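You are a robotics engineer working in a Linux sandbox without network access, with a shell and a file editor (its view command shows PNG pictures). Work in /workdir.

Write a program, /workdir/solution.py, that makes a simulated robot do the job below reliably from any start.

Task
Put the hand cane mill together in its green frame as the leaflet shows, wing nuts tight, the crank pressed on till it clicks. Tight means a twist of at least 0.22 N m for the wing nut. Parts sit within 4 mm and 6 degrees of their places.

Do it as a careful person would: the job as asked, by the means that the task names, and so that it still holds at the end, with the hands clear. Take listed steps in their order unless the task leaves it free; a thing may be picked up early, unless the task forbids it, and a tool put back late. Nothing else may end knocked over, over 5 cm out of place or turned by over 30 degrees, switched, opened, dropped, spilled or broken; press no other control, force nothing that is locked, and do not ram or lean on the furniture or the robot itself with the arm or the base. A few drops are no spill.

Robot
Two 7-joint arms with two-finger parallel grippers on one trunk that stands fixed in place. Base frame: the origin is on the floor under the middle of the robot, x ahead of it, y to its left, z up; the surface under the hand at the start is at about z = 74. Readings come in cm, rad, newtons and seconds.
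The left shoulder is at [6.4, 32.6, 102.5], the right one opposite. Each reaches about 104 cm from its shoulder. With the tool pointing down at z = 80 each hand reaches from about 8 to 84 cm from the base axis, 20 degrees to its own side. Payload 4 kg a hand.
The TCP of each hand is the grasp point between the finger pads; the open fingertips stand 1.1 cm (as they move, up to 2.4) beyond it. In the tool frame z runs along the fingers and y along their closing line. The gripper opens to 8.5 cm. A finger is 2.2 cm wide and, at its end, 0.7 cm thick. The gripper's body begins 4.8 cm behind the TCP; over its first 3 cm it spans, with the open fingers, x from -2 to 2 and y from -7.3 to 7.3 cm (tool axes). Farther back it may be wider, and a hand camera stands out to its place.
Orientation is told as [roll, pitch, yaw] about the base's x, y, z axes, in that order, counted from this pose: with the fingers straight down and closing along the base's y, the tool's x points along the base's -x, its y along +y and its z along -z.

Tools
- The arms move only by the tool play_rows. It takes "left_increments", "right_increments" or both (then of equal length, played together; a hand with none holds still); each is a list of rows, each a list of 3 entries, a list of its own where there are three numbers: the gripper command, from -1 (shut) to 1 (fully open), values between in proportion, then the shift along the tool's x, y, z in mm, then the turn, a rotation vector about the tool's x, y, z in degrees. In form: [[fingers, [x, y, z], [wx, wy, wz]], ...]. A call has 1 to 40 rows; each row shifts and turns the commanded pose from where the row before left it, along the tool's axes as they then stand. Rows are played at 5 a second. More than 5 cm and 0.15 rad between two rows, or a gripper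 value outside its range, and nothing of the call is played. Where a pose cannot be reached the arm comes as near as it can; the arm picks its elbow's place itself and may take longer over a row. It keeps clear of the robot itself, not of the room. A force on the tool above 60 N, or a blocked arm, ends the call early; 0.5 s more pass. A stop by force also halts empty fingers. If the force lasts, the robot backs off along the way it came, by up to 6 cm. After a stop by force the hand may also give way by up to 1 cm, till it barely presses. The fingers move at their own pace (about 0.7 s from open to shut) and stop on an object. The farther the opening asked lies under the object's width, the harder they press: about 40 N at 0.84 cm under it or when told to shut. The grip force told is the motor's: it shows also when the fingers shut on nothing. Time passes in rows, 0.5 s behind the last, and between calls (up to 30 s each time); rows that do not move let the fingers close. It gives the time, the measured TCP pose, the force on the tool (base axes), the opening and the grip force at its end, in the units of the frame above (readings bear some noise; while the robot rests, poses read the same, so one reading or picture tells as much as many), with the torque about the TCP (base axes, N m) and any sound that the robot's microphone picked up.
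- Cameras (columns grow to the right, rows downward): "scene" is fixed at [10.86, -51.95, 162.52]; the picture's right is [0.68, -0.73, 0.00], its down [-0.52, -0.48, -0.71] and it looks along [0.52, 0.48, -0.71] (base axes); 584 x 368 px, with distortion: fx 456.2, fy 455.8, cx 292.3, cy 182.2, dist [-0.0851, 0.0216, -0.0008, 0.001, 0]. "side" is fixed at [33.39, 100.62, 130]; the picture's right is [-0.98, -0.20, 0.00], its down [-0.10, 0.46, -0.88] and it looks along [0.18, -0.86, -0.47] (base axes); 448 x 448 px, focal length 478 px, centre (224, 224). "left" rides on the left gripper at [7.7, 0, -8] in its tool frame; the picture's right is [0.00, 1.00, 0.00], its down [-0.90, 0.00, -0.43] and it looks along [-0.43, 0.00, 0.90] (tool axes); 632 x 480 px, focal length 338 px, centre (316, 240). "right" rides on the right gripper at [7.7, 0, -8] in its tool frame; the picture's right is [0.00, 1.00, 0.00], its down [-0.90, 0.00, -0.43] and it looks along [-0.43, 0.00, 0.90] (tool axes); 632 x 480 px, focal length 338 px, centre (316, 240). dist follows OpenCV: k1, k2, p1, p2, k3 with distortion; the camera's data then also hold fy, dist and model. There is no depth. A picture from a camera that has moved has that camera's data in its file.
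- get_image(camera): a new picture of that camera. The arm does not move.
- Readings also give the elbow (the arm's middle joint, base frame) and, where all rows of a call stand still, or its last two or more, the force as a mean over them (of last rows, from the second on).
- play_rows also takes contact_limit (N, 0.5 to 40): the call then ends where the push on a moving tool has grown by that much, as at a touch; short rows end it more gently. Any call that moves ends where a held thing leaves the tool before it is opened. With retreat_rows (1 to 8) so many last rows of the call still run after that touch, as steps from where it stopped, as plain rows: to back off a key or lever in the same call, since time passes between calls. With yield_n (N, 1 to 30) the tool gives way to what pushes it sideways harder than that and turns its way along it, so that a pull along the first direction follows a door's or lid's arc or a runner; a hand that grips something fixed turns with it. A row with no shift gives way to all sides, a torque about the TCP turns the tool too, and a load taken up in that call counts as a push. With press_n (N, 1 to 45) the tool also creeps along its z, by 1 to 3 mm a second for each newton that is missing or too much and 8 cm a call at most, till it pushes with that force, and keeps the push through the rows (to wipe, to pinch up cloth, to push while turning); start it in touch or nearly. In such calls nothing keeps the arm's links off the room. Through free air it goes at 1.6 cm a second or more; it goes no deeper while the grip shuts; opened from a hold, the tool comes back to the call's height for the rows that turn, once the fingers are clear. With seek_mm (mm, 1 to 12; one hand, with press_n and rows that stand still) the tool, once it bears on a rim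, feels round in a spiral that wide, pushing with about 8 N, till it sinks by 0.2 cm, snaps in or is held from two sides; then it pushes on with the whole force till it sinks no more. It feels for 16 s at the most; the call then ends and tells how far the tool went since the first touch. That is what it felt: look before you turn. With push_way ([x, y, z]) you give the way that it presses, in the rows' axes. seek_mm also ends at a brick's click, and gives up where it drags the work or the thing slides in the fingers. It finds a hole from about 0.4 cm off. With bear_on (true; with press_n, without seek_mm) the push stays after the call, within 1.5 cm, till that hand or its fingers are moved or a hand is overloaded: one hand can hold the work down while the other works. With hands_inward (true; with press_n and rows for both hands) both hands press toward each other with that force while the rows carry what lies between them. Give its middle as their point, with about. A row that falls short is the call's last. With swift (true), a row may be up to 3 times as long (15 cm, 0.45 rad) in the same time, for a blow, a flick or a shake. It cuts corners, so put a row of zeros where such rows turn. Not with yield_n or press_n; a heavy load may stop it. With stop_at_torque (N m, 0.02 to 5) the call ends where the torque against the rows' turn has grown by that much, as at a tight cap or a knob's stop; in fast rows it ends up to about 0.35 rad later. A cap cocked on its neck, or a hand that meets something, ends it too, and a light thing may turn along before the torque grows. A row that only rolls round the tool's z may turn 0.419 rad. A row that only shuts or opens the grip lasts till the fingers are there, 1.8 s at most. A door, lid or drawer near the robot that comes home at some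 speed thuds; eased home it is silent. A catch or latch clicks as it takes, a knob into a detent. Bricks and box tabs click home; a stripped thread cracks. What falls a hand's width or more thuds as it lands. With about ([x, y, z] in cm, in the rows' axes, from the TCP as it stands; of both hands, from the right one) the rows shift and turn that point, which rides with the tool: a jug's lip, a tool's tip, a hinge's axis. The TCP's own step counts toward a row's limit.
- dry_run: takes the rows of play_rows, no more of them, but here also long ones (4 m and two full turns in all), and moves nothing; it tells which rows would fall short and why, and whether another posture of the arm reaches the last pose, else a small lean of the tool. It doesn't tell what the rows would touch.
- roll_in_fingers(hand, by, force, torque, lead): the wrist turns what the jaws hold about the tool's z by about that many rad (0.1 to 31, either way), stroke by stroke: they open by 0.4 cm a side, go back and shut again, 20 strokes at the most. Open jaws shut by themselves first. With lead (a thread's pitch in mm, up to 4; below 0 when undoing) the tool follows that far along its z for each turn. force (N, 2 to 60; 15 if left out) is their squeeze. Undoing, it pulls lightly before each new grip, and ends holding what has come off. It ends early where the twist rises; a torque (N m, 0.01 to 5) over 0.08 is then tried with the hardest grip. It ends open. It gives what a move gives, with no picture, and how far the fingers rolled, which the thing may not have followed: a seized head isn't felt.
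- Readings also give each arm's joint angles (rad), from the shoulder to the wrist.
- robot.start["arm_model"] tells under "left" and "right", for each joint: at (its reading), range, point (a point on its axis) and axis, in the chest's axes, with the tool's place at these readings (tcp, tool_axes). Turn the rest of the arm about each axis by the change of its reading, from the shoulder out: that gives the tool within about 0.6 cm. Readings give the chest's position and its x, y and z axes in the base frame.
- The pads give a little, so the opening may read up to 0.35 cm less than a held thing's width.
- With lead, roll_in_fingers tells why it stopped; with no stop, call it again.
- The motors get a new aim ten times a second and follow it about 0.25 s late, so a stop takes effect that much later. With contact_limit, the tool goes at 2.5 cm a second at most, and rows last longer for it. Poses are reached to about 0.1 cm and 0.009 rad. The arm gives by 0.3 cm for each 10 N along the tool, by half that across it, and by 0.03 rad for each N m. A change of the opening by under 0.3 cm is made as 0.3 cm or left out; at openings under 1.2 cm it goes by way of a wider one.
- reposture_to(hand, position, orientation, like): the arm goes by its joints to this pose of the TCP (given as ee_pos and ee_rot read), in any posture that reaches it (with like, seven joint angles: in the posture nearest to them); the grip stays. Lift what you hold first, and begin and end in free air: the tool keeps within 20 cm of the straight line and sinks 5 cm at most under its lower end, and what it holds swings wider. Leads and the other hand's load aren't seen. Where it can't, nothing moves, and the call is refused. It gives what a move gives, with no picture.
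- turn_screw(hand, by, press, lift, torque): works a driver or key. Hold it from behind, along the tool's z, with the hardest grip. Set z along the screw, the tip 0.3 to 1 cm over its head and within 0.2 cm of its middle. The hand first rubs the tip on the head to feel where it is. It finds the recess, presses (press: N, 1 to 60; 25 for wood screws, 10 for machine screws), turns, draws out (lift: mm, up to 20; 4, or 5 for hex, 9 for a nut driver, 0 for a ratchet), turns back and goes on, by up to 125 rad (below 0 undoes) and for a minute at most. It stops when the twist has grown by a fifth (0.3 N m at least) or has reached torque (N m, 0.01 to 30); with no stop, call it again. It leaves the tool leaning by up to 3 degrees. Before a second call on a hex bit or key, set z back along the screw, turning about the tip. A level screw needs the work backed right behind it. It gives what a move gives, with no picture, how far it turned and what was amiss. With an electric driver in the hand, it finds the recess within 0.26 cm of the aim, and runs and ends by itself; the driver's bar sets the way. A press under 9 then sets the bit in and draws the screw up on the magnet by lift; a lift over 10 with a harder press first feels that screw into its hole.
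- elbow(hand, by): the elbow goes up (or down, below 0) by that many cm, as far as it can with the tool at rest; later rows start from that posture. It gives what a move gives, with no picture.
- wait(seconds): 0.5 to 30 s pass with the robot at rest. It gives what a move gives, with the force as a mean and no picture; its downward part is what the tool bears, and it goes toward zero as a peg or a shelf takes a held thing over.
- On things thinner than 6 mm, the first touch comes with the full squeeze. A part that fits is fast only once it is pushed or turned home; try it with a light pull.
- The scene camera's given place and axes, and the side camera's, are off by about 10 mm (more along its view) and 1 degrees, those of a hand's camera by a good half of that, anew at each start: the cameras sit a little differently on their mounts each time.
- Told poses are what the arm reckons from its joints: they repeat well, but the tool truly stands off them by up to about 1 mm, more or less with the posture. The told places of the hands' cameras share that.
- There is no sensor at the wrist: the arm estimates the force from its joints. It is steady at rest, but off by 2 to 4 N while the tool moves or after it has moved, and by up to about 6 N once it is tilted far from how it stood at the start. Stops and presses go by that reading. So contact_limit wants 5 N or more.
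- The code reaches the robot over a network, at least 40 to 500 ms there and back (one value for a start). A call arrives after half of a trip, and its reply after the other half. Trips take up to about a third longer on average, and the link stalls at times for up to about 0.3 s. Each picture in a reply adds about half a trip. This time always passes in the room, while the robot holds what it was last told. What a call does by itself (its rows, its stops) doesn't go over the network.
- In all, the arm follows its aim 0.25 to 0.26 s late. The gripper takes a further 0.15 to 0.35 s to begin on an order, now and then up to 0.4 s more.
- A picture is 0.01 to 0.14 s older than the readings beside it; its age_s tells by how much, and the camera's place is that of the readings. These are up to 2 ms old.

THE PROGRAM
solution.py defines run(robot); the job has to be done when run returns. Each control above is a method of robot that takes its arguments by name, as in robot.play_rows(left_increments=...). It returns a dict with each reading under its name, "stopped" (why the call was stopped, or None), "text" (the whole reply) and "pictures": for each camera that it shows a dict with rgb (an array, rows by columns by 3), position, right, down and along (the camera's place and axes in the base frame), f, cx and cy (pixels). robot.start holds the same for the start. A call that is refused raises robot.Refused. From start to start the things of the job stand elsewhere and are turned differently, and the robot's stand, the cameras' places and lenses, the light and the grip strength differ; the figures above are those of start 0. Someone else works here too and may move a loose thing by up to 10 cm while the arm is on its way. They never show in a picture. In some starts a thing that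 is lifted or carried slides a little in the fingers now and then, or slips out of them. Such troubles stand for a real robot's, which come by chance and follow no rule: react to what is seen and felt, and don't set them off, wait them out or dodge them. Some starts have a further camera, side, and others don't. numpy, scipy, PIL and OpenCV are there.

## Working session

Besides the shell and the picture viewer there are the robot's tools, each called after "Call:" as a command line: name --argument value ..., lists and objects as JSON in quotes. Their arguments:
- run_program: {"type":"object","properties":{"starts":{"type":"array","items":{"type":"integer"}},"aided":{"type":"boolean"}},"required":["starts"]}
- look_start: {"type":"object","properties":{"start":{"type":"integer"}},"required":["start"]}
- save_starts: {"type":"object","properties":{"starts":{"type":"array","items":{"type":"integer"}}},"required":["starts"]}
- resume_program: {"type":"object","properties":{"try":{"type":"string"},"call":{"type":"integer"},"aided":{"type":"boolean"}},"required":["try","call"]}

Start 0 reads:
clock: 0.0
left_ee_pos: [46.27, 28.52, 106.41]
left_ee_rot: [0.0, -0.002, 0.002]
left_wrist_force: [0.0, 0.0, 0.0]
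left_wrist_torque: [0.0, 0.0, 0.0]
left_gripper_width: 8.5
left_grip_force: 0.1
left_joint angles: [2.354, -0.808, 1.363, 1.56, 0.799, 1.726, 2.218]
left_elbow: [27.91, 53.51, 131.99]
right_ee_pos: [35.82, -11.51, 116.47]
right_ee_rot: [-0.003, 0.0, 0.002]
right_wrist_force: [0.0, 0.0, 0.0]
right_wrist_torque: [0.0, 0.0, 0.0]
right_gripper_width: 8.5
right_grip_force: 0.0
right_joint angles: [0.623, 0.133, 0.0, 1.337, 0.002, 1.676, 2.52]
right_elbow: [10.8, -30.21, 144.21]
chest position: [-0.0, 0.0, 102.46]
chest axes: [[1.0, 0.0004, 0.0], [-0.0004, 1.0, 0.0], [0.0, 0.0, 1.0]]
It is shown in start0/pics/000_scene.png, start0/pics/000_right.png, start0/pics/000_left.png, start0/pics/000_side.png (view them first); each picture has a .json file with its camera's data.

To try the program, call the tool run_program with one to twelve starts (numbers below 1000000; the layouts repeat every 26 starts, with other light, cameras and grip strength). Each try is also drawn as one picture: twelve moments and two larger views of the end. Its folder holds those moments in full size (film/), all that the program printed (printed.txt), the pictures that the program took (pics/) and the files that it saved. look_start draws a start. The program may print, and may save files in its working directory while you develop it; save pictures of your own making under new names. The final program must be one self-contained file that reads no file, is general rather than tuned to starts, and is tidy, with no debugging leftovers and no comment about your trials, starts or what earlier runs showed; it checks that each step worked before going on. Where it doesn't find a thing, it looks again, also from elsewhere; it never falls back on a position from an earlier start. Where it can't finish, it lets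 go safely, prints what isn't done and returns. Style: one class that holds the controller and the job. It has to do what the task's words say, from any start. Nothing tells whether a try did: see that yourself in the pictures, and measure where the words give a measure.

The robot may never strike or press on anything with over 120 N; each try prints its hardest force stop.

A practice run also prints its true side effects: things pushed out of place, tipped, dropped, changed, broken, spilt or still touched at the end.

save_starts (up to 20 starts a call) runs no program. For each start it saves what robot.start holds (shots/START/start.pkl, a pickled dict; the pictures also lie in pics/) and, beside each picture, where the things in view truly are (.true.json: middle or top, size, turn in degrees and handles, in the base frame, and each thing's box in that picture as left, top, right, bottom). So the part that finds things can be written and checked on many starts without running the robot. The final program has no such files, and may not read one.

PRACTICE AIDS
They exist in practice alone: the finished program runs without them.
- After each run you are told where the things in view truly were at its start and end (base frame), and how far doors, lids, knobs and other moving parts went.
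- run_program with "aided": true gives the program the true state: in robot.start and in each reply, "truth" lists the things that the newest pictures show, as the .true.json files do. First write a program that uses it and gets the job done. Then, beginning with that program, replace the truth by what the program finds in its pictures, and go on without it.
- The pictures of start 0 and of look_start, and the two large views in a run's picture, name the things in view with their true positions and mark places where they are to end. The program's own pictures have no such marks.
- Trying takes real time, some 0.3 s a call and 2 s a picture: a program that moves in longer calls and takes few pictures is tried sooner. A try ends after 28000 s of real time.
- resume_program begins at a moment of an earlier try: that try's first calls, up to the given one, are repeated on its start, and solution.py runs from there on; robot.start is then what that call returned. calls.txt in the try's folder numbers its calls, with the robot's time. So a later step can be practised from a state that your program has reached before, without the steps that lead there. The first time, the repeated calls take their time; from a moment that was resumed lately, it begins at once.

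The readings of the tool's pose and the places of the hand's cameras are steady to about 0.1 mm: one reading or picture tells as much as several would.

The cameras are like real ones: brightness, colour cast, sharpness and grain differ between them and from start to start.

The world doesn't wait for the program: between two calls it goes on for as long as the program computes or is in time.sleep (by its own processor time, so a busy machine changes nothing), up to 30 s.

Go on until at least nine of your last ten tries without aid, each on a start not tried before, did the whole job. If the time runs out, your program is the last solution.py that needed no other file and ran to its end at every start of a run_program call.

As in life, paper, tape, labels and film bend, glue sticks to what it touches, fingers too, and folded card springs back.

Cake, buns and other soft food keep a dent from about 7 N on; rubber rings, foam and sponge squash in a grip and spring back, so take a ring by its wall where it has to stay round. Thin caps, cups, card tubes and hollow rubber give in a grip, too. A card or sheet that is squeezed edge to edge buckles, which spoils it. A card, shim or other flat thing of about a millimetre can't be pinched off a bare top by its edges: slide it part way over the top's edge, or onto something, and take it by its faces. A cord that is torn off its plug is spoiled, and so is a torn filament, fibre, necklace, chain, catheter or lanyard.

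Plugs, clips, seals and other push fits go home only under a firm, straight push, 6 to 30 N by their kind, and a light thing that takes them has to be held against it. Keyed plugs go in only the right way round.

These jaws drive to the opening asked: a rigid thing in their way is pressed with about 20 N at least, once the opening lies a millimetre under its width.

```bash
cd /workdir; ls -laR . | head -50; for f in start0/pics/*.json; do echo $f; cat $f; echo; done; nproc; free -g; python3 -V
```

```text
.:
total 16
drwxr-xr-x  4 agent agent 4096 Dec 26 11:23 .
drwxr-xr-x 22 root  root  4096 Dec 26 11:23 ..
drwxr-xr-x  2 agent agent 4096 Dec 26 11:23 pics
drwxr-xr-x  3 agent agent 4096 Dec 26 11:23 start0

./pics:
total 8
drwxr-xr-x 2 agent agent 4096 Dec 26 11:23 .
drwxr-xr-x 4 agent agent 4096 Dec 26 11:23 ..

./start0:
total 12
drwxr-xr-x 3 agent agent 4096 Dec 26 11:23 .
drwxr-xr-x 4 agent agent 4096 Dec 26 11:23 ..
drwxr-xr-x 2 agent agent 4096 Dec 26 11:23 pics

./start0/pics:
total 1384
drwxr-xr-x 2 agent agent   4096 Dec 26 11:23 .
drwxr-xr-x 3 agent agent   4096 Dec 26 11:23 ..
-rw-r--r-- 1 agent agent    193 Jan  1  1970 000_left.json
-rw-r--r-- 1 agent agent 355052 Jan  1  1970 000_left.png
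-rw-r--r-- 1 agent agent    195 Jan  1  1970 000_right.json
-rw-r--r-- 1 agent agent 347627 Jan  1  1970 000_right.png
-rw-r--r-- 1 agent agent    274 Jan  1  1970 000_scene.json
-rw-r--r-- 1 agent agent 322816 Jan  1  1970 000_scene.png
-rw-r--r-- 1 agent agent    197 Jan  1  1970 000_side.json
-rw-r--r-- 1 agent agent 361081 Jan  1  1970 000_side.png
start0/pics/000_left.json
{"position": [38.58, 28.5, 114.38], "right": [-0.0009, 1.0, -0.0016], "down": [0.9018, 0.0015, 0.4322], "along": [0.4322, -0.001, -0.9018], "f": 338.5, "cx": 316.0, "cy": 240.0, "age_s": 0.029}
start0/pics/000_right.json
{"position": [28.07, -11.49, 124.37], "right": [-0.0013, 1.0, -0.0041], "down": [0.9021, 0.003, 0.4314], "along": [0.4314, -0.0032, -0.9021], "f": 338.5, "cx": 316.0, "cy": 240.0, "age_s": 0.028}
start0/pics/000_scene.json
{"position": [10.86, -51.95, 162.52], "right": [0.6836, -0.7299, 0.0], "down": [-0.517, -0.4843, -0.7058], "along": [0.5151, 0.4825, -0.7084], "f": 456.2, "cx": 292.3, "cy": 182.2, "fy": 455.8, "dist": [-0.0851, 0.0216, -0.0008, 0.001, 0], "model": "radial", "age_s": 0.047}
start0/pics/000_side.json
{"position": [33.39, 100.62, 130.0], "right": [-0.9789, -0.2043, 0.0], "down": [-0.0957, 0.4586, -0.8835], "along": [0.1805, -0.8648, -0.4685], "f": 477.6, "cx": 224.0, "cy": 224.0, "age_s": 0.045}
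2
               total        used        free      shared  buff/cache   available
Mem:               3           0           3           0           0           3
Swap:              0           0           0
Python 3.13.15
```

View /workdir/start0/pics/000_scene.png

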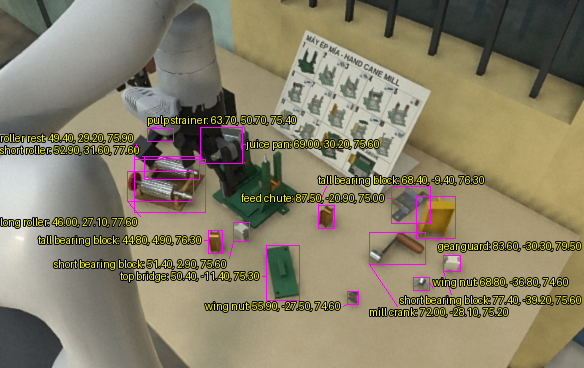

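View /workdir/start0/pics/000_right.png

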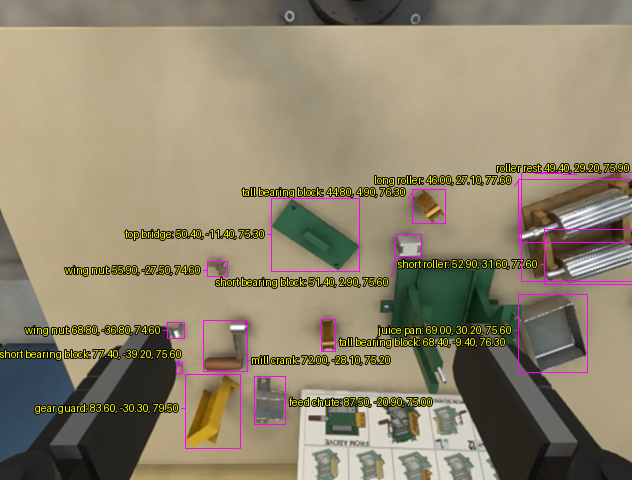

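View /workdir/start0/pics/000_left.png

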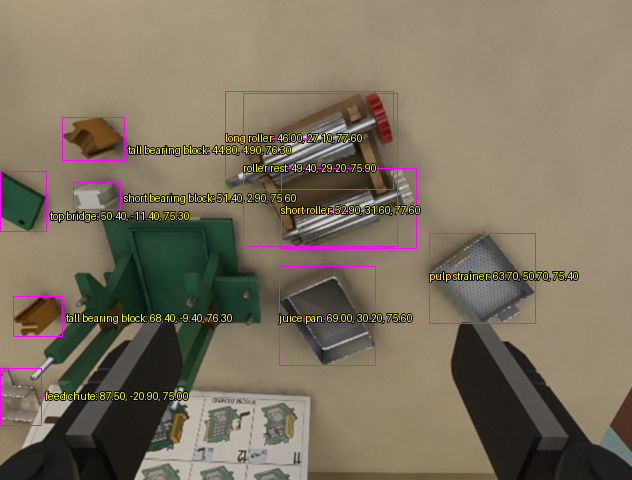

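View /workdir/start0/pics/000_side.png

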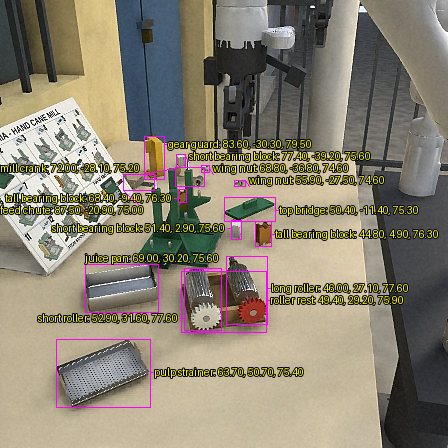

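Call:
save_starts --starts '[0,1,2,3,4,5,6,7,8,9,10,11,12,13,14,15,16,17,18,19]'

```text
shots/0: start.pkl, pics/000_scene.true.json, pics/000_right.true.json, pics/000_left.true.json, pics/000_side.true.json
shots/1: start.pkl, pics/000_scene.true.json, pics/000_right.true.json, pics/000_left.true.json, pics/000_side.true.json
shots/2: start.pkl, pics/000_scene.true.json, pics/000_right.true.json, pics/000_left.true.json, pics/000_side.true.json
shots/3: start.pkl, pics/000_scene.true.json, pics/000_right.true.json, pics/000_left.true.json, pics/000_side.true.json
shots/4: start.pkl, pics/000_scene.true.json, pics/000_right.true.json, pics/000_left.true.json, pics/000_side.true.json
shots/5: start.pkl, pics/000_scene.true.json, pics/000_right.true.json, pics/000_left.true.json, pics/000_side.true.json
shots/6: start.pkl, pics/000_scene.true.json, pics/000_right.true.json, pics/000_left.true.json, pics/000_side.true.json
shots/7: start.pkl, pics/000_scene.true.json, pics/000_right.true.json, pics/000_left.true.json, pics/000_side.true.json
shots/8: start.pkl, pics/000_scene.true.json, pics/000_right.true.json, pics/000_left.true.json, pics/000_side.true.json
shots/9: start.pkl, pics/000_scene.true.json, pics/000_right.true.json, pics/000_left.true.json, pics/000_side.true.json
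shots/10: start.pkl, pics/000_scene.true.json, pics/000_right.true.json, pics/000_left.true.json, pics/000_side.true.json
shots/11: start.pkl, pics/000_scene.true.json, pics/000_right.true.json, pics/000_left.true.json, pics/000_side.true.json
shots/12: start.pkl, pics/000_scene.true.json, pics/000_right.true.json, pics/000_left.true.json, pics/000_side.true.json
shots/13: start.pkl, pics/000_scene.true.json, pics/000_right.true.json, pics/000_left.true.json, pics/000_side.true.json
shots/14: start.pkl, pics/000_scene.true.json, pics/000_right.true.json, pics/000_left.true.json, pics/000_side.true.json
shots/15: start.pkl, pics/000_scene.true.json, pics/000_right.true.json, pics/000_left.true.json, pics/000_side.true.json
shots/16: start.pkl, pics/000_scene.true.json, pics/000_right.true.json, pics/000_left.true.json, pics/000_side.true.json
shots/17: start.pkl, pics/000_scene.true.json, pics/000_right.true.json, pics/000_left.true.json, pics/000_side.true.json
shots/18: start.pkl, pics/000_scene.true.json, pics/000_right.true.json, pics/000_left.true.json, pics/000_side.true.json
shots/19: start.pkl, pics/000_scene.true.json, pics/000_right.true.json, pics/000_left.true.json, pics/000_side.true.json
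```

Call:
save_starts --starts '[20,21,22,23,24,25,26,27,28,29,30,31,32,33,34,35,36,37,38,39]'

```text
shots/20: start.pkl, pics/000_scene.true.json, pics/000_right.true.json, pics/000_left.true.json, pics/000_side.true.json
shots/21: start.pkl, pics/000_scene.true.json, pics/000_right.true.json, pics/000_left.true.json, pics/000_side.true.json
shots/22: start.pkl, pics/000_scene.true.json, pics/000_right.true.json, pics/000_left.true.json, pics/000_side.true.json
shots/23: start.pkl, pics/000_scene.true.json, pics/000_right.true.json, pics/000_left.true.json, pics/000_side.true.json
shots/24: start.pkl, pics/000_scene.true.json, pics/000_right.true.json, pics/000_left.true.json, pics/000_side.true.json
shots/25: start.pkl, pics/000_scene.true.json, pics/000_right.true.json, pics/000_left.true.json, pics/000_side.true.json
shots/26: start.pkl, pics/000_scene.true.json, pics/000_right.true.json, pics/000_left.true.json, pics/000_side.true.json
shots/27: start.pkl, pics/000_scene.true.json, pics/000_right.true.json, pics/000_left.true.json, pics/000_side.true.json
shots/28: start.pkl, pics/000_scene.true.json, pics/000_right.true.json, pics/000_left.true.json, pics/000_side.true.json
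shots/29: start.pkl, pics/000_scene.true.json, pics/000_right.true.json, pics/000_left.true.json, pics/000_side.true.json
shots/30: start.pkl, pics/000_scene.true.json, pics/000_right.true.json, pics/000_left.true.json, pics/000_side.true.json
shots/31: start.pkl, pics/000_scene.true.json, pics/000_right.true.json, pics/000_left.true.json, pics/000_side.true.json
shots/32: start.pkl, pics/000_scene.true.json, pics/000_right.true.json, pics/000_left.true.json, pics/000_side.true.json
shots/33: start.pkl, pics/000_scene.true.json, pics/000_right.true.json, pics/000_left.true.json, pics/000_side.true.json
shots/34: start.pkl, pics/000_scene.true.json, pics/000_right.true.json, pics/000_left.true.json, pics/000_side.true.json
shots/35: start.pkl, pics/000_scene.true.json, pics/000_right.true.json, pics/000_left.true.json, pics/000_side.true.json
shots/36: start.pkl, pics/000_scene.true.json, pics/000_right.true.json, pics/000_left.true.json, pics/000_side.true.json
shots/37: start.pkl, pics/000_scene.true.json, pics/000_right.true.json, pics/000_left.true.json, pics/000_side.true.json
shots/38: start.pkl, pics/000_scene.true.json, pics/000_right.true.json, pics/000_left.true.json, pics/000_side.true.json
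shots/39: start.pkl, pics/000_scene.true.json, pics/000_right.true.json, pics/000_left.true.json, pics/000_side.true.json
```

```bash
cd /workdir; ls -R shots/0; cat shots/0/pics/000_scene.true.json; echo; python3 -c "
import pickle
s=pickle.load(open('shots/0/start.pkl','rb'))
for k,v in s.items():
    if k=='pictures':
        for c,p in v.items(): print(c,{a:(b if a!='rgb' else b.shape) for a,b in p.items()})
    else: print(k,v)
"; pip list 2>/dev/null; which gcc g++ cc
```

```text
shots/0:
pics
start.pkl

shots/0/pics:
000_left.json
000_left.png
000_left.true.json
000_right.json
000_right.png
000_right.true.json
000_scene.json
000_scene.png
000_scene.true.json
000_side.json
000_side.png
000_side.true.json
{"time_s": 0.0, "things": [{"name": "juice pan", "centre": [69.0, 30.2, 75.6], "size": [8.4, 13.0, 3.2], "yaw": -62.0, "tilt": 0, "foot_top_z": [74.0, 77.2], "box": [200, 127, 242, 163]}, {"name": "pulp strainer", "centre": [63.7, 50.7, 75.4], "size": [8.8, 12.1, 2.8], "yaw": -47.0, "tilt": 0, "foot_top_z": [74.0, 76.8], "box": [147, 128, 173, 141]}, {"name": "short roller", "centre": [52.9, 31.6, 77.6], "size": [4.6, 4.6, 15.2], "yaw": -157.0, "tilt": 90, "foot_top_z": [75.1, 80.1], "box": [144, 156, 199, 179]}, {"name": "long roller", "centre": [46.0, 27.1, 77.6], "size": [4.6, 4.6, 18.0], "yaw": -157.0, "tilt": 90, "foot_top_z": [75.1, 80.1], "box": [127, 171, 193, 201]}, {"name": "tall bearing block", "centre": [44.8, 4.9, 76.3], "size": [2.1, 3.0, 4.7], "yaw": -50.0, "tilt": 0, "foot_top_z": [74.0, 78.7], "box": [208, 230, 222, 253]}, {"name": "short bearing block", "centre": [51.4, 2.9, 75.6], "size": [2.1, 3.0, 3.2], "yaw": -178.0, "tilt": 0, "foot_top_z": [74.0, 77.2], "box": [233, 222, 249, 241]}, {"name": "tall bearing block", "centre": [68.4, -9.4, 76.3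], "size": [2.1, 3.0, 4.7], "yaw": -86.0, "tilt": 0, "foot_top_z": [74.0, 78.7], "box": [318, 205, 334, 228]}, {"name": "short bearing block", "centre": [77.4, -39.2, 75.6], "size": [2.1, 3.0, 3.2], "yaw": 34.0, "tilt": 0, "foot_top_z": [74.0, 77.2], "box": [443, 255, 460, 271]}, {"name": "gear guard", "centre": [83.6, -30.3, 79.5], "size": [4.3, 6.2, 11.1], "yaw": -138.0, "tilt": 0, "foot_top_z": [74.0, 85.1], "box": [416, 196, 455, 238]}, {"name": "top bridge", "centre": [50.4, -11.4, 75.3], "size": [13.2, 5.4, 2.6], "yaw": 53.0, "tilt": 0, "foot_top_z": [74.0, 76.6], "box": [266, 245, 299, 300]}, {"name": "feed chute", "centre": [87.5, -20.9, 75.0], "size": [13.2, 5.7, 2.1], "yaw": 174.0, "tilt": 0, "foot_top_z": [74.0, 76.1], "box": [391, 186, 430, 223]}, {"name": "wing nut", "centre": [68.8, -36.8, 74.6], "size": [3.4, 1.7, 2.1], "yaw": -76.0, "tilt": 100, "foot_top_z": [73.3, 76.0], "box": [413, 277, 429, 290]}, {"name": "wing nut", "centre": [55.9, -27.5, 74.6], "size": [3.4, 1.7, 2.1], "yaw": 33.0, "tilt": 100, "foot_top_z": [73.3, 76.0], "box": [347, 291, 358, 304]}, {"name": "mill crank", "centre": [72.0, -28.1, 75.2], "size": [10.9, 2.4, 8.6], "yaw": 1.0, "tilt": 90, "foot_top_z": [74.0, 76.4], "box": [369, 232, 425, 264]}, {"name": "roller rest", "centre": [49.4, 29.2, 75.9], "size": [14.0, 13.6, 3.8], "yaw": -67.0, "tilt": 0, "foot_top_z": [74.0, 77.8], "box": [134, 159, 205, 212]}]}
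stopped None
text clock: 0.0
left_ee_pos: [46.27, 28.52, 106.41]
left_ee_rot: [0.0, -0.002, 0.002]
left_wrist_force: [0.0, 0.0, 0.0]
left_wrist_torque: [0.0, 0.0, 0.0]
left_gripper_width: 8.5
left_grip_force: 0.1
left_joint angles: [2.354, -0.808, 1.363, 1.56, 0.799, 1.726, 2.218]
left_elbow: [27.91, 53.51, 131.99]
right_ee_pos: [35.82, -11.51, 116.47]
right_ee_rot: [-0.003, 0.0, 0.002]
right_wrist_force: [0.0, 0.0, 0.0]
right_wrist_torque: [0.0, 0.0, 0.0]
right_gripper_width: 8.5
right_grip_force: 0.0
right_joint angles: [0.623, 0.133, 0.0, 1.337, 0.002, 1.676, 2.52]
right_elbow: [10.8, -30.21, 144.21]
chest position: [-0.0, 0.0, 102.46]
chest axes: [[1.0, 0.0004, 0.0], [-0.0004, 1.0, 0.0], [0.0, 0.0, 1.0]]
clock 0.0
left_ee_pos [46.27, 28.52, 106.41]
left_ee_rot [0.0, -0.002, 0.002]
left_wrist_force [0.0, 0.0, 0.0]
left_wrist_torque [0.0, 0.0, 0.0]
left_gripper_width 8.5
left_grip_force 0.1
left_joint angles [2.354, -0.808, 1.363, 1.56, 0.799, 1.726, 2.218]
left_elbow [27.91, 53.51, 131.99]
right_ee_pos [35.82, -11.51, 116.47]
right_ee_rot [-0.003, 0.0, 0.002]
right_wrist_force [0.0, 0.0, 0.0]
right_wrist_torque [0.0, 0.0, 0.0]
right_gripper_width 8.5
right_grip_force 0.0
right_joint angles [0.623, 0.133, 0.0, 1.337, 0.002, 1.676, 2.52]
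right_elbow [10.8, -30.21, 144.21]
chest position [-0.0, 0.0, 102.46]
chest axes [[1.0, 0.0004, 0.0], [-0.0004, 1.0, 0.0], [0.0, 0.0, 1.0]]
scene {'position': array([ 10.86, -51.95, 162.52]), 'right': array([ 0.6836, -0.7299,  0.    ]), 'down': array([-0.517 , -0.4843, -0.7058]), 'along': array([ 0.5151,  0.4825, -0.7084]), 'f': 456.2, 'cx': 292.3, 'cy': 182.2, 'fy': 455.8, 'dist': array([-0.0851,  0.0216, -0.0008,  0.001 ,  0.    ]), 'model': 'radial', 'age_s': 0.047, 'rgb': (368, 584, 3)}
right {'position': array([ 28.07, -11.49, 124.37]), 'right': array([-0.0013,  1.    , -0.0041]), 'down': array([0.9021, 0.003 , 0.4314]), 'along': array([ 0.4314, -0.0032, -0.9021]), 'f': 338.5, 'cx': 316.0, 'cy': 240.0, 'age_s': 0.028, 'rgb': (480, 632, 3)}
left {'position': array([ 38.58,  28.5 , 114.38]), 'right': array([-9.0e-04,  1.0e+00, -1.6e-03]), 'down': array([0.9018, 0.0015, 0.4322]), 'along': array([ 0.4322, -0.001 , -0.9018]), 'f': 338.5, 'cx': 316.0, 'cy': 240.0, 'age_s': 0.029, 'rgb': (480, 632, 3)}
side {'position': array([ 33.39, 100.62, 130.  ]), 'right': array([-0.9789, -0.2043,  0.    ]), 'down': array([-0.0957,  0.4586, -0.8835]), 'along': array([ 0.1805, -0.8648, -0.4685]), 'f': 477.6, 'cx': 224.0, 'cy': 224.0, 'age_s': 0.045, 'rgb': (448, 448, 3)}
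arm_model {'left': {'at': [2.3548, -0.80809, 1.3624, 1.56085, 0.79884, 1.72683, 2.21884], 'range': [[-3.05433, 3.05433], [-2.19911, 2.19911], [-3.05433, 3.05433], [0.03491, 2.53073], [-3.05433, 3.05433], [-2.04204, 2.04204], [-3.05433, 3.05433]], 'point': [[6.0, 33.0, -12.84], [6.38, 32.62, 0.0], [17.57, 42.94, 14.54], [27.91, 53.5, 29.52], [39.96, 36.89, 33.23], [46.27, 28.54, 34.89], [46.27, 28.52, 18.15]], 'axis': [[0.0, 0.0, -1.0], [0.7081, -0.7061, 0.0], [0.5105, 0.512, 0.6909], [0.6238, 0.3326, -0.7073], [0.597, -0.7868, 0.1565], [0.7966, 0.6045, 0.0006], [0.0011, -0.0005, -1.0]], 'slides': [False, False, False, False, False, False, False], 'tcp': [46.29, 28.52, 3.94], 'tool_axes': [[-1.0, -0.0011, -0.0011], [-0.0011, 1.0, -0.0005], [0.0011, -0.0005, -1.0]]}, 'right': {'at': [0.62343, 0.13177, 0.00087, 1.33622, 0.00227, 1.67517, 2.52008], 'range': [[-3.05433, 3.05433], [-2.19911, 2.19911], [-3.05433, 3.05433], [0.03491, 2.53073], [-3.05433, 3.05433], [-2.04204, 2.04204], [-3.05433, 3.05433]], 'point': [[6.0, -33.0, -12.84], [6.31, -33.44, 0.0], [8.93, -32.34, 20.86], [10.81, -30.21, 41.71], [27.28, -17.6, 43.85], [35.83, -11.44, 44.94], [35.82, -11.47, 28.19]], 'axis': [[0.0, 0.0, 1.0], [-0.5839, 0.8119, 0.0], [-0.1067, -0.0768, -0.9913], [-0.5832, 0.8123, -0.0001], [-0.8081, -0.5801, -0.1026], [-0.583, 0.8125, -0.0024], [-0.0001, 0.0028, 1.0]], 'slides': [False, False, False, False, False, False, False], 'tcp': [35.82, -11.51, 13.99], 'tool_axes': [[-1.0, -0.001, -0.0001], [-0.001, 1.0, -0.0028], [0.0001, -0.0028, -1.0]]}}which: no gcc in (/usr/local/sbin:/usr/local/bin:/usr/sbin:/usr/bin:/sbin:/bin)
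which: no g++ in (/usr/local/sbin:/usr/local/bin:/usr/sbin:/usr/bin:/sbin:/bin)
which: no cc in (/usr/local/sbin:/usr/local/bin:/usr/sbin:/usr/bin:/sbin:/bin)
```

```bash
cd /workdir; python3 -c "
import importlib.metadata as m
for d in m.distributions(): print(d.metadata['Name'], d.version)
"; python3 -c "
import json,glob,pickle
for s in range(40):
    th={}
    for f in glob.glob(f'shots/{s}/pics/*.true.json'):
        for t in json.load(open(f))['things']:
            th[(t['name'],tuple(t['centre']))]=t
    st=pickle.load(open(f'shots/{s}/start.pkl','rb'))
    print(s,len(th),'side' in st, st['left_ee_pos'],st['right_ee_pos'],st['chest position'],st['right']['f'],st['left']['f'])
    if s<26:
      for k,t in sorted(th.items()): print('    ',t['name'],t['centre'],t['yaw'],t['tilt'])
" | head -230
```

```text
opencv-python-headless 4.12.0.88
PyOpenGL 3.1.10
scipy 1.16.1
pillow 12.3.0
fsspec 2024.12.0
numpy 2.3.5
absl-py 2.2.2
glfw 2.10.0
mujoco 3.10.0
etils 1.12.0
typing_extensions 4.15.0
importlib_resources 6.4.4
zipp 3.21.0Traceback (most recent call last):
  File "<string>", line 9, in <module>
    print(s,len(th),'side' in st, st['left_ee_pos'],st['right_ee_pos'],st['chest position'],st['right']['f'],st['left']['f'])
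                                                                                            ~~^^^^^^^^^
KeyError: 'right'
```

Call:
look_start --start 1

```text
clock: 0.0
left_ee_pos: [43.13, 16.01, 107.31]
left_ee_rot: [-0.001, 0.0, 0.002]
left_wrist_force: [0.0, 0.0, 0.0]
left_wrist_torque: [0.0, 0.0, 0.0]
left_gripper_width: 8.53
left_grip_force: 0.1
left_joint angles: [-0.262, 0.387, -1.009, 1.477, 0.326, 1.456, 2.391]
left_elbow: [20.71, 37.81, 141.58]
right_ee_pos: [42.21, -18.27, 106.84]
right_ee_rot: [0.0, -0.002, 0.0]
right_wrist_force: [0.0, 0.0, 0.0]
right_wrist_torque: [0.0, 0.0, 0.0]
right_gripper_width: 8.53
right_grip_force: 0.1
right_joint angles: [-0.344, 0.337, -1.002, 1.543, 0.286, 1.417, 2.464]
right_elbow: [18.31, -38.31, 142.4]
chest position: [0.01, -0.02, 102.49]
chest axes: [[1.0, 0.0, 0.0], [0.0, 1.0, 0.0], [0.0, 0.0, 1.0]]
pictures: runs/003_start1/pics/000_scene.png, runs/003_start1/pics/000_right.png, runs/003_start1/pics/000_left.png, runs/003_start1/pics/000_side.png
```

```bash
cd /workdir; python3 -c "
import json,glob,pickle
for s in range(40):
    th={}
    for f in glob.glob(f'shots/{s}/pics/*.true.json'):
        for t in json.load(open(f))['things']:
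            th[(t['name'],tuple(t['centre']))]=t
    st=pickle.load(open(f'shots/{s}/start.pkl','rb'))
    P=st['pictures']
    print(s,len(th),'side' in P, st['left_ee_pos'],st['right_ee_pos'],st['chest position'],P['right']['f'],P['left']['f'])
" ; python3 -c "
import json,glob,pickle
for s in range(8):
    th={}
    for f in glob.glob(f'shots/{s}/pics/*.true.json'):
        for t in json.load(open(f))['things']:
            th[(t['name'],tuple(t['centre']))]=t
    print(s)
    for k,t in sorted(th.items()): print('    ',t['name'],t['centre'],t['yaw'],t['tilt'],t['size'])
"
```

```text
0 15 True [46.27, 28.52, 106.41] [35.82, -11.51, 116.47] [-0.0, 0.0, 102.46] 338.5 338.5
1 15 True [43.13, 16.01, 107.31] [42.21, -18.27, 106.84] [0.01, -0.02, 102.49] 338.5 338.5
2 14 True [36.57, 8.81, 117.07] [40.48, -21.82, 109.41] [0.02, 0.0, 102.48] 338.5 338.5
3 15 True [43.73, 14.31, 107.0] [41.66, -19.57, 111.93] [-0.01, -0.0, 102.47] 338.5 338.5
4 15 True [42.16, 18.33, 115.56] [43.16, -15.81, 112.18] [-0.03, -0.01, 102.47] 338.5 338.5
5 15 True [34.62, 14.7, 116.22] [41.79, -19.17, 109.43] [0.0, 0.0, 102.47] 338.5 338.5
6 14 True [42.48, 17.56, 113.33] [36.08, -10.82, 114.55] [0.0, 0.02, 102.48] 338.5 338.5
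7 14 True [37.04, 27.28, 115.05] [44.08, -13.06, 113.52] [-0.01, 0.01, 102.48] 338.5 338.5
8 15 True [43.8, 13.99, 109.14] [48.37, -24.79, 106.7] [0.01, -0.02, 102.48] 338.5 338.5
9 15 True [42.46, 17.74, 106.79] [40.66, -21.42, 111.04] [0.02, -0.0, 102.48] 338.5 338.5
10 15 True [41.97, 18.77, 108.07] [33.8, -54.26, 114.8] [0.02, -0.02, 102.48] 338.5 338.5
11 15 True [42.61, 17.34, 109.18] [35.6, -12.17, 115.26] [0.0, -0.01, 102.49] 338.5 338.5
12 14 True [36.79, 7.82, 114.52] [39.29, -23.89, 111.06] [-0.01, 0.01, 102.5] 338.5 338.5
13 15 True [44.51, 11.22, 111.64] [39.74, -23.03, 110.27] [0.0, 0.0, 102.47] 338.5 338.5
14 15 True [42.32, 18.07, 106.87] [42.81, -16.6, 108.29] [-0.01, 0.01, 102.48] 338.5 338.5
15 15 True [40.34, 22.21, 112.2] [42.62, -17.27, 108.74] [-0.01, 0.01, 102.48] 338.5 338.5
16 14 True [36.55, 8.78, 116.01] [36.72, -27.73, 116.94] [0.01, -0.01, 102.49] 338.5 338.5
17 15 True [42.43, 17.6, 109.41] [47.86, -25.82, 108.62] [-0.01, -0.01, 102.48] 338.5 338.5
18 15 True [42.01, 18.72, 111.47] [43.13, -16.01, 106.8] [0.01, -0.01, 102.49] 338.5 338.5
19 14 True [35.33, 12.85, 117.03] [43.8, -14.03, 108.79] [-0.01, 0.01, 102.49] 338.5 338.5
20 15 True [54.02, 5.86, 110.91] [44.16, -31.72, 111.91] [-0.0, 0.01, 102.48] 338.5 338.5
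21 15 True [42.99, 16.36, 109.58] [35.81, -11.57, 115.86] [0.0, 0.01, 102.48] 338.5 338.5
22 15 True [41.92, 18.84, 112.22] [42.14, -18.43, 110.06] [-0.01, -0.02, 102.49] 338.5 338.5
23 15 True [44.54, 11.43, 108.58] [40.37, -21.99, 116.55] [0.01, 0.0, 102.47] 338.5 338.5
24 15 True [42.22, 18.15, 113.5] [35.2, -13.27, 116.24] [-0.01, -0.0, 102.47] 338.5 338.5
25 15 True [44.21, 12.64, 111.34] [38.47, -25.25, 116.9] [-0.02, 0.0, 102.49] 338.5 338.5
26 15 True [41.23, 20.55, 109.59] [43.09, -16.09, 111.79] [-0.0, -0.01, 102.46] 338.5 338.5
27 15 True [47.43, 26.53, 108.91] [41.4, -19.94, 114.77] [-0.01, -0.01, 102.47] 338.5 338.5
28 15 True [45.14, 9.07, 112.79] [40.59, -21.48, 115.82] [0.0, 0.01, 102.48] 338.5 338.5
29 15 True [43.72, 14.05, 108.49] [41.33, -20.15, 110.29] [0.0, 0.01, 102.49] 338.5 338.5
30 15 True [43.0, 16.3, 113.63] [30.57, -57.51, 110.92] [-0.01, 0.02, 102.48] 338.5 338.5
31 15 True [43.51, 14.8, 109.0] [40.72, -21.4, 109.89] [-0.01, 0.02, 102.48] 338.5 338.5
32 15 True [42.32, 18.04, 106.9] [41.56, -19.7, 115.91] [0.0, 0.01, 102.48] 338.5 338.5
33 15 True [42.63, 33.75, 111.5] [45.01, -9.45, 108.77] [0.0, -0.0, 102.48] 338.5 338.5
34 15 True [35.37, 12.77, 115.95] [43.8, -13.96, 108.89] [-0.01, -0.02, 102.48] 338.5 338.5
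35 15 True [44.91, 10.07, 112.15] [39.63, -23.21, 116.42] [0.02, 0.0, 102.49] 338.5 338.5
36 15 True [41.78, 19.14, 108.92] [43.3, -15.48, 112.67] [0.02, 0.01, 102.47] 338.5 338.5
37 15 True [43.78, 14.05, 109.9] [42.82, -16.65, 113.32] [0.01, 0.01, 102.49] 338.5 338.5
38 15 True [44.62, 11.16, 108.21] [38.26, -25.56, 114.34] [0.02, -0.02, 102.47] 338.5 338.5
39 15 True [42.25, 18.03, 110.44] [41.35, -20.0, 115.52] [0.0, -0.01, 102.48] 338.5 338.5
0
     feed chute [87.5, -20.9, 75.0] 174.0 0 [13.2, 5.7, 2.1]
     gear guard [83.6, -30.3, 79.5] -138.0 0 [4.3, 6.2, 11.1]
     juice pan [69.0, 30.2, 75.6] -62.0 0 [8.4, 13.0, 3.2]
     long roller [46.0, 27.1, 77.6] -157.0 90 [4.6, 4.6, 18.0]
     mill crank [72.0, -28.1, 75.2] 1.0 90 [10.9, 2.4, 8.6]
     pulp strainer [63.7, 50.7, 75.4] -47.0 0 [8.8, 12.1, 2.8]
     roller rest [49.4, 29.2, 75.9] -67.0 0 [14.0, 13.6, 3.8]
     short bearing block [51.4, 2.9, 75.6] -178.0 0 [2.1, 3.0, 3.2]
     short bearing block [77.4, -39.2, 75.6] 34.0 0 [2.1, 3.0, 3.2]
     short roller [52.9, 31.6, 77.6] -157.0 90 [4.6, 4.6, 15.2]
     tall bearing block [44.8, 4.9, 76.3] -50.0 0 [2.1, 3.0, 4.7]
     tall bearing block [68.4, -9.4, 76.3] -86.0 0 [2.1, 3.0, 4.7]
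     top bridge [50.4, -11.4, 75.3] 53.0 0 [13.2, 5.4, 2.6]
     wing nut [55.9, -27.5, 74.6] 33.0 100 [3.4, 1.7, 2.1]
     wing nut [68.8, -36.8, 74.6] -76.0 100 [3.4, 1.7, 2.1]
1
     feed chute [57.5, -25.8, 75.0] -24.0 0 [13.2, 5.7, 2.1]
     gear guard [79.1, -46.2, 79.5] 135.0 0 [4.3, 6.2, 11.1]
     juice pan [71.9, 26.9, 75.6] -82.0 0 [8.4, 13.0, 3.2]
     long roller [51.1, 19.1, 77.6] -163.0 90 [4.6, 4.6, 18.0]
     mill crank [61.2, -41.3, 75.2] -5.0 90 [10.9, 2.4, 8.6]
     pulp strainer [68.1, 41.8, 75.4] 3.0 0 [8.8, 12.1, 2.8]
     roller rest [54.8, 20.8, 75.9] -73.0 0 [14.0, 13.6, 3.8]
     short bearing block [49.4, -16.9, 75.6] -110.0 0 [2.1, 3.0, 3.2]
     short bearing block [55.3, -16.9, 75.6] 37.0 0 [2.1, 3.0, 3.2]
     short roller [58.6, 22.8, 77.6] -163.0 90 [4.6, 4.6, 15.2]
     tall bearing block [50.0, -3.6, 76.3] 103.0 0 [2.1, 3.0, 4.7]
     tall bearing block [50.8, -50.6, 76.3] 76.0 0 [2.1, 3.0, 4.7]
     top bridge [88.0, -22.7, 75.3] 165.0 0 [13.2, 5.4, 2.6]
     wing nut [41.1, -8.5, 74.6] -21.0 100 [3.4, 1.7, 2.1]
     wing nut [67.7, -16.6, 74.6] 115.0 100 [3.4, 1.7, 2.1]
2
     feed chute [88.6, -48.6, 75.0] -99.0 0 [13.2, 5.7, 2.1]
     gear guard [75.1, -16.2, 79.5] 103.0 0 [4.3, 6.2, 11.1]
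     juice pan [72.0, 13.3, 75.6] 81.0 0 [8.4, 13.0, 3.2]
     long roller [51.1, 24.0, 77.6] -170.0 90 [4.6, 4.6, 18.0]
     mill crank [68.2, -38.8, 75.2] 2.0 90 [10.9, 2.4, 8.6]
     pulp strainer [73.7, 28.8, 75.4] -69.0 0 [8.8, 12.1, 2.8]
     short bearing block [42.5, -45.3, 75.6] -50.0 0 [2.1, 3.0, 3.2]
     short bearing block [45.5, -11.0, 75.6] 47.0 0 [2.1, 3.0, 3.2]
     short roller [58.9, 26.8, 77.6] -170.0 90 [4.6, 4.6, 15.2]
     tall bearing block [36.5, -17.0, 76.3] -152.0 0 [2.1, 3.0, 4.7]
     tall bearing block [54.7, -42.1, 76.3] -32.0 0 [2.1, 3.0, 4.7]
     top bridge [38.9, -27.3, 75.3] 22.0 0 [13.2, 5.4, 2.6]
     wing nut [53.1, -8.6, 74.6] -103.0 100 [3.4, 1.7, 2.1]
     wing nut [59.1, -28.5, 74.6] 96.0 100 [3.4, 1.7, 2.1]
3
     feed chute [78.9, -24.9, 75.0] -89.0 0 [13.2, 5.7, 2.1]
     gear guard [78.5, -38.1, 79.5] -129.0 0 [4.3, 6.2, 11.1]
     juice pan [75.3, 14.8, 75.6] 147.0 0 [8.4, 13.0, 3.2]
     long roller [42.6, 22.6, 77.6] 153.0 90 [4.6, 4.6, 18.0]
     mill crank [60.9, -41.5, 75.2] -2.0 90 [10.9, 2.4, 8.6]
     pulp strainer [66.4, 36.7, 75.4] -83.0 0 [8.8, 12.1, 2.8]
     roller rest [46.5, 21.2, 75.9] -117.0 0 [14.0, 13.6, 3.8]
     short bearing block [42.4, -15.9, 75.6] -123.0 0 [2.1, 3.0, 3.2]
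     short bearing block [62.2, -22.5, 75.6] 107.0 0 [2.1, 3.0, 3.2]
     short roller [50.5, 20.0, 77.6] 153.0 90 [4.6, 4.6, 15.2]
     tall bearing block [48.4, 5.5, 76.3] 81.0 0 [2.1, 3.0, 4.7]
     tall bearing block [77.2, -12.9, 76.3] 70.0 0 [2.1, 3.0, 4.7]
     top bridge [69.0, -27.5, 75.3] -90.0 0 [13.2, 5.4, 2.6]
     wing nut [52.6, -14.6, 74.6] -57.0 100 [3.4, 1.7, 2.1]
     wing nut [58.3, -27.9, 74.6] 104.0 100 [3.4, 1.7, 2.1]
4
     feed chute [91.6, -34.3, 75.0] 120.0 0 [13.2, 5.7, 2.1]
     gear guard [65.2, -39.1, 79.5] 29.0 0 [4.3, 6.2, 11.1]
     juice pan [73.1, 18.8, 75.6] -87.0 0 [8.4, 13.0, 3.2]
     long roller [43.6, 27.1, 77.6] 149.0 90 [4.6, 4.6, 18.0]
     mill crank [76.7, -40.4, 75.2] -17.0 90 [10.9, 2.4, 8.6]
     pulp strainer [71.6, 33.7, 75.4] 27.0 0 [8.8, 12.1, 2.8]
     roller rest [47.4, 25.6, 75.9] -121.0 0 [14.0, 13.6, 3.8]
     short bearing block [45.4, -7.3, 75.6] -173.0 0 [2.1, 3.0, 3.2]
     short bearing block [50.8, -31.0, 75.6] 55.0 0 [2.1, 3.0, 3.2]
     short roller [51.4, 24.2, 77.6] 149.0 90 [4.6, 4.6, 15.2]
     tall bearing block [56.1, -23.1, 76.3] -40.0 0 [2.1, 3.0, 4.7]
     tall bearing block [59.9, -15.8, 76.3] 57.0 0 [2.1, 3.0, 4.7]
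     top bridge [76.0, -22.8, 75.3] -92.0 0 [13.2, 5.4, 2.6]
     wing nut [61.9, -26.4, 74.6] 147.0 100 [3.4, 1.7, 2.1]
     wing nut [64.8, -17.0, 74.6] -71.0 100 [3.4, 1.7, 2.1]
5
     feed chute [83.9, -45.9, 75.0] -110.0 0 [13.2, 5.7, 2.1]
     gear guard [70.3, -50.2, 79.5] 167.0 0 [4.3, 6.2, 11.1]
     juice pan [76.4, 14.6, 75.6] 8.0 0 [8.4, 13.0, 3.2]
     long roller [43.7, 23.4, 77.6] -157.0 90 [4.6, 4.6, 18.0]
     mill crank [56.4, -28.0, 75.2] -14.0 90 [10.9, 2.4, 8.6]
     pulp strainer [77.6, 35.8, 75.4] 85.0 0 [8.8, 12.1, 2.8]
     roller rest [47.2, 25.5, 75.9] -67.0 0 [14.0, 13.6, 3.8]
     short bearing block [46.7, -26.6, 75.6] 95.0 0 [2.1, 3.0, 3.2]
     short bearing block [55.5, -13.2, 75.6] 122.0 0 [2.1, 3.0, 3.2]
     short roller [50.7, 27.9, 77.6] -157.0 90 [4.6, 4.6, 15.2]
     tall bearing block [49.3, -10.3, 76.3] -131.0 0 [2.1, 3.0, 4.7]
     tall bearing block [54.7, -37.2, 76.3] -55.0 0 [2.1, 3.0, 4.7]
     top bridge [71.3, -18.2, 75.3] -168.0 0 [13.2, 5.4, 2.6]
     wing nut [34.2, -29.5, 74.6] 102.0 100 [3.4, 1.7, 2.1]
     wing nut [52.1, -0.5, 74.6] 138.0 100 [3.4, 1.7, 2.1]
6
     feed chute [77.7, 3.4, 75.0] 95.0 0 [13.2, 5.7, 2.1]
     gear guard [45.1, -18.1, 79.5] -2.0 0 [4.3, 6.2, 11.1]
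     juice pan [71.5, 30.7, 75.6] 53.0 0 [8.4, 13.0, 3.2]
     long roller [48.9, 38.9, 77.6] 178.0 90 [4.6, 4.6, 18.0]
     mill crank [66.1, -18.8, 75.2] -10.0 90 [10.9, 2.4, 8.6]
     pulp strainer [69.7, 52.2, 75.4] -114.0 0 [8.8, 12.1, 2.8]
     short bearing block [63.1, -5.9, 75.6] 145.0 0 [2.1, 3.0, 3.2]
     short bearing block [70.3, -34.3, 75.6] 179.0 0 [2.1, 3.0, 3.2]
     short roller [57.1, 40.0, 77.6] 178.0 90 [4.6, 4.6, 15.2]
     tall bearing block [49.1, 11.4, 76.3] -43.0 0 [2.1, 3.0, 4.7]
     tall bearing block [49.8, -0.4, 76.3] 151.0 0 [2.1, 3.0, 4.7]
     top bridge [89.2, -34.7, 75.3] -18.0 0 [13.2, 5.4, 2.6]
     wing nut [44.0, -30.4, 74.6] 97.0 100 [3.4, 1.7, 2.1]
     wing nut [75.9, -17.7, 74.6] 24.0 100 [3.4, 1.7, 2.1]
7
     feed chute [48.0, -4.7, 75.0] 2.0 0 [13.2, 5.7, 2.1]
     gear guard [70.6, -41.8, 79.5] 123.0 0 [4.3, 6.2, 11.1]
     juice pan [76.5, 37.5, 75.6] 78.0 0 [8.4, 13.0, 3.2]
     long roller [55.3, 36.6, 77.6] -175.0 90 [4.6, 4.6, 18.0]
     mill crank [73.6, -22.8, 75.2] -20.0 90 [10.9, 2.4, 8.6]
     pulp strainer [40.7, 41.1, 75.4] -169.0 0 [8.8, 12.1, 2.8]
     short bearing block [41.6, -30.1, 75.6] 144.0 0 [2.1, 3.0, 3.2]
     short bearing block [64.8, -32.9, 75.6] 37.0 0 [2.1, 3.0, 3.2]
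     short roller [63.4, 38.7, 77.6] -175.0 90 [4.6, 4.6, 15.2]
     tall bearing block [49.4, 21.3, 76.3] -149.0 0 [2.1, 3.0, 4.7]
     tall bearing block [62.5, -22.2, 76.3] 51.0 0 [2.1, 3.0, 4.7]
     top bridge [76.3, -0.5, 75.3] 55.0 0 [13.2, 5.4, 2.6]
     wing nut [63.1, -8.8, 74.6] 120.0 100 [3.4, 1.7, 2.1]
     wing nut [87.4, -22.7, 74.6] 73.0 100 [3.4, 1.7, 2.1]
```

View /workdir/runs/003_start1/pics/000_scene.png

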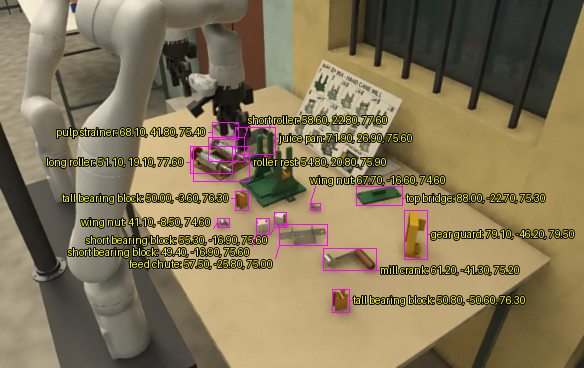

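```bash
cd /workdir; mkdir -p tmp; cat > tools_m.py <<'E'
import pickle,numpy as np,cv2,json,glob
def start(s): return pickle.load(open(f'/workdir/shots/{s}/start.pkl','rb'))
def truth(s):
    th={}
    for f in glob.glob(f'/workdir/shots/{s}/pics/*.true.json'):
        for t in json.load(open(f))['things']:
            th[(t['name'],tuple(t['centre']))]=t
    return list(th.values())
def montage(ims,cols,path,scale=1):
    h=max(i.shape[0] for i in ims);w=max(i.shape[1] for i in ims)
    rows=(len(ims)+cols-1)//cols
    M=np.zeros((rows*h,cols*w,3),np.uint8)
    for k,i in enumerate(ims):
        if i.ndim==2: i=np.dstack([i]*3)
        M[k//cols*h:k//cols*h+i.shape[0],k%cols*w:k%cols*w+i.shape[1]]=i
    if scale!=1: M=cv2.resize(M,None,fx=scale,fy=scale,interpolation=cv2.INTER_AREA if scale<1 else cv2.INTER_CUBIC)
    cv2.imwrite(path,M[...,::-1])
E
python3 -c "
from tools_m import *
montage([start(s)['pictures']['scene']['rgb'] for s in range(12)],3,'tmp/a.png')
montage([start(s)['pictures'][c]['rgb'] for s in (1,2,3) for c in ('right','left')],2,'tmp/b.png')
"
```

```text
(no output)
```

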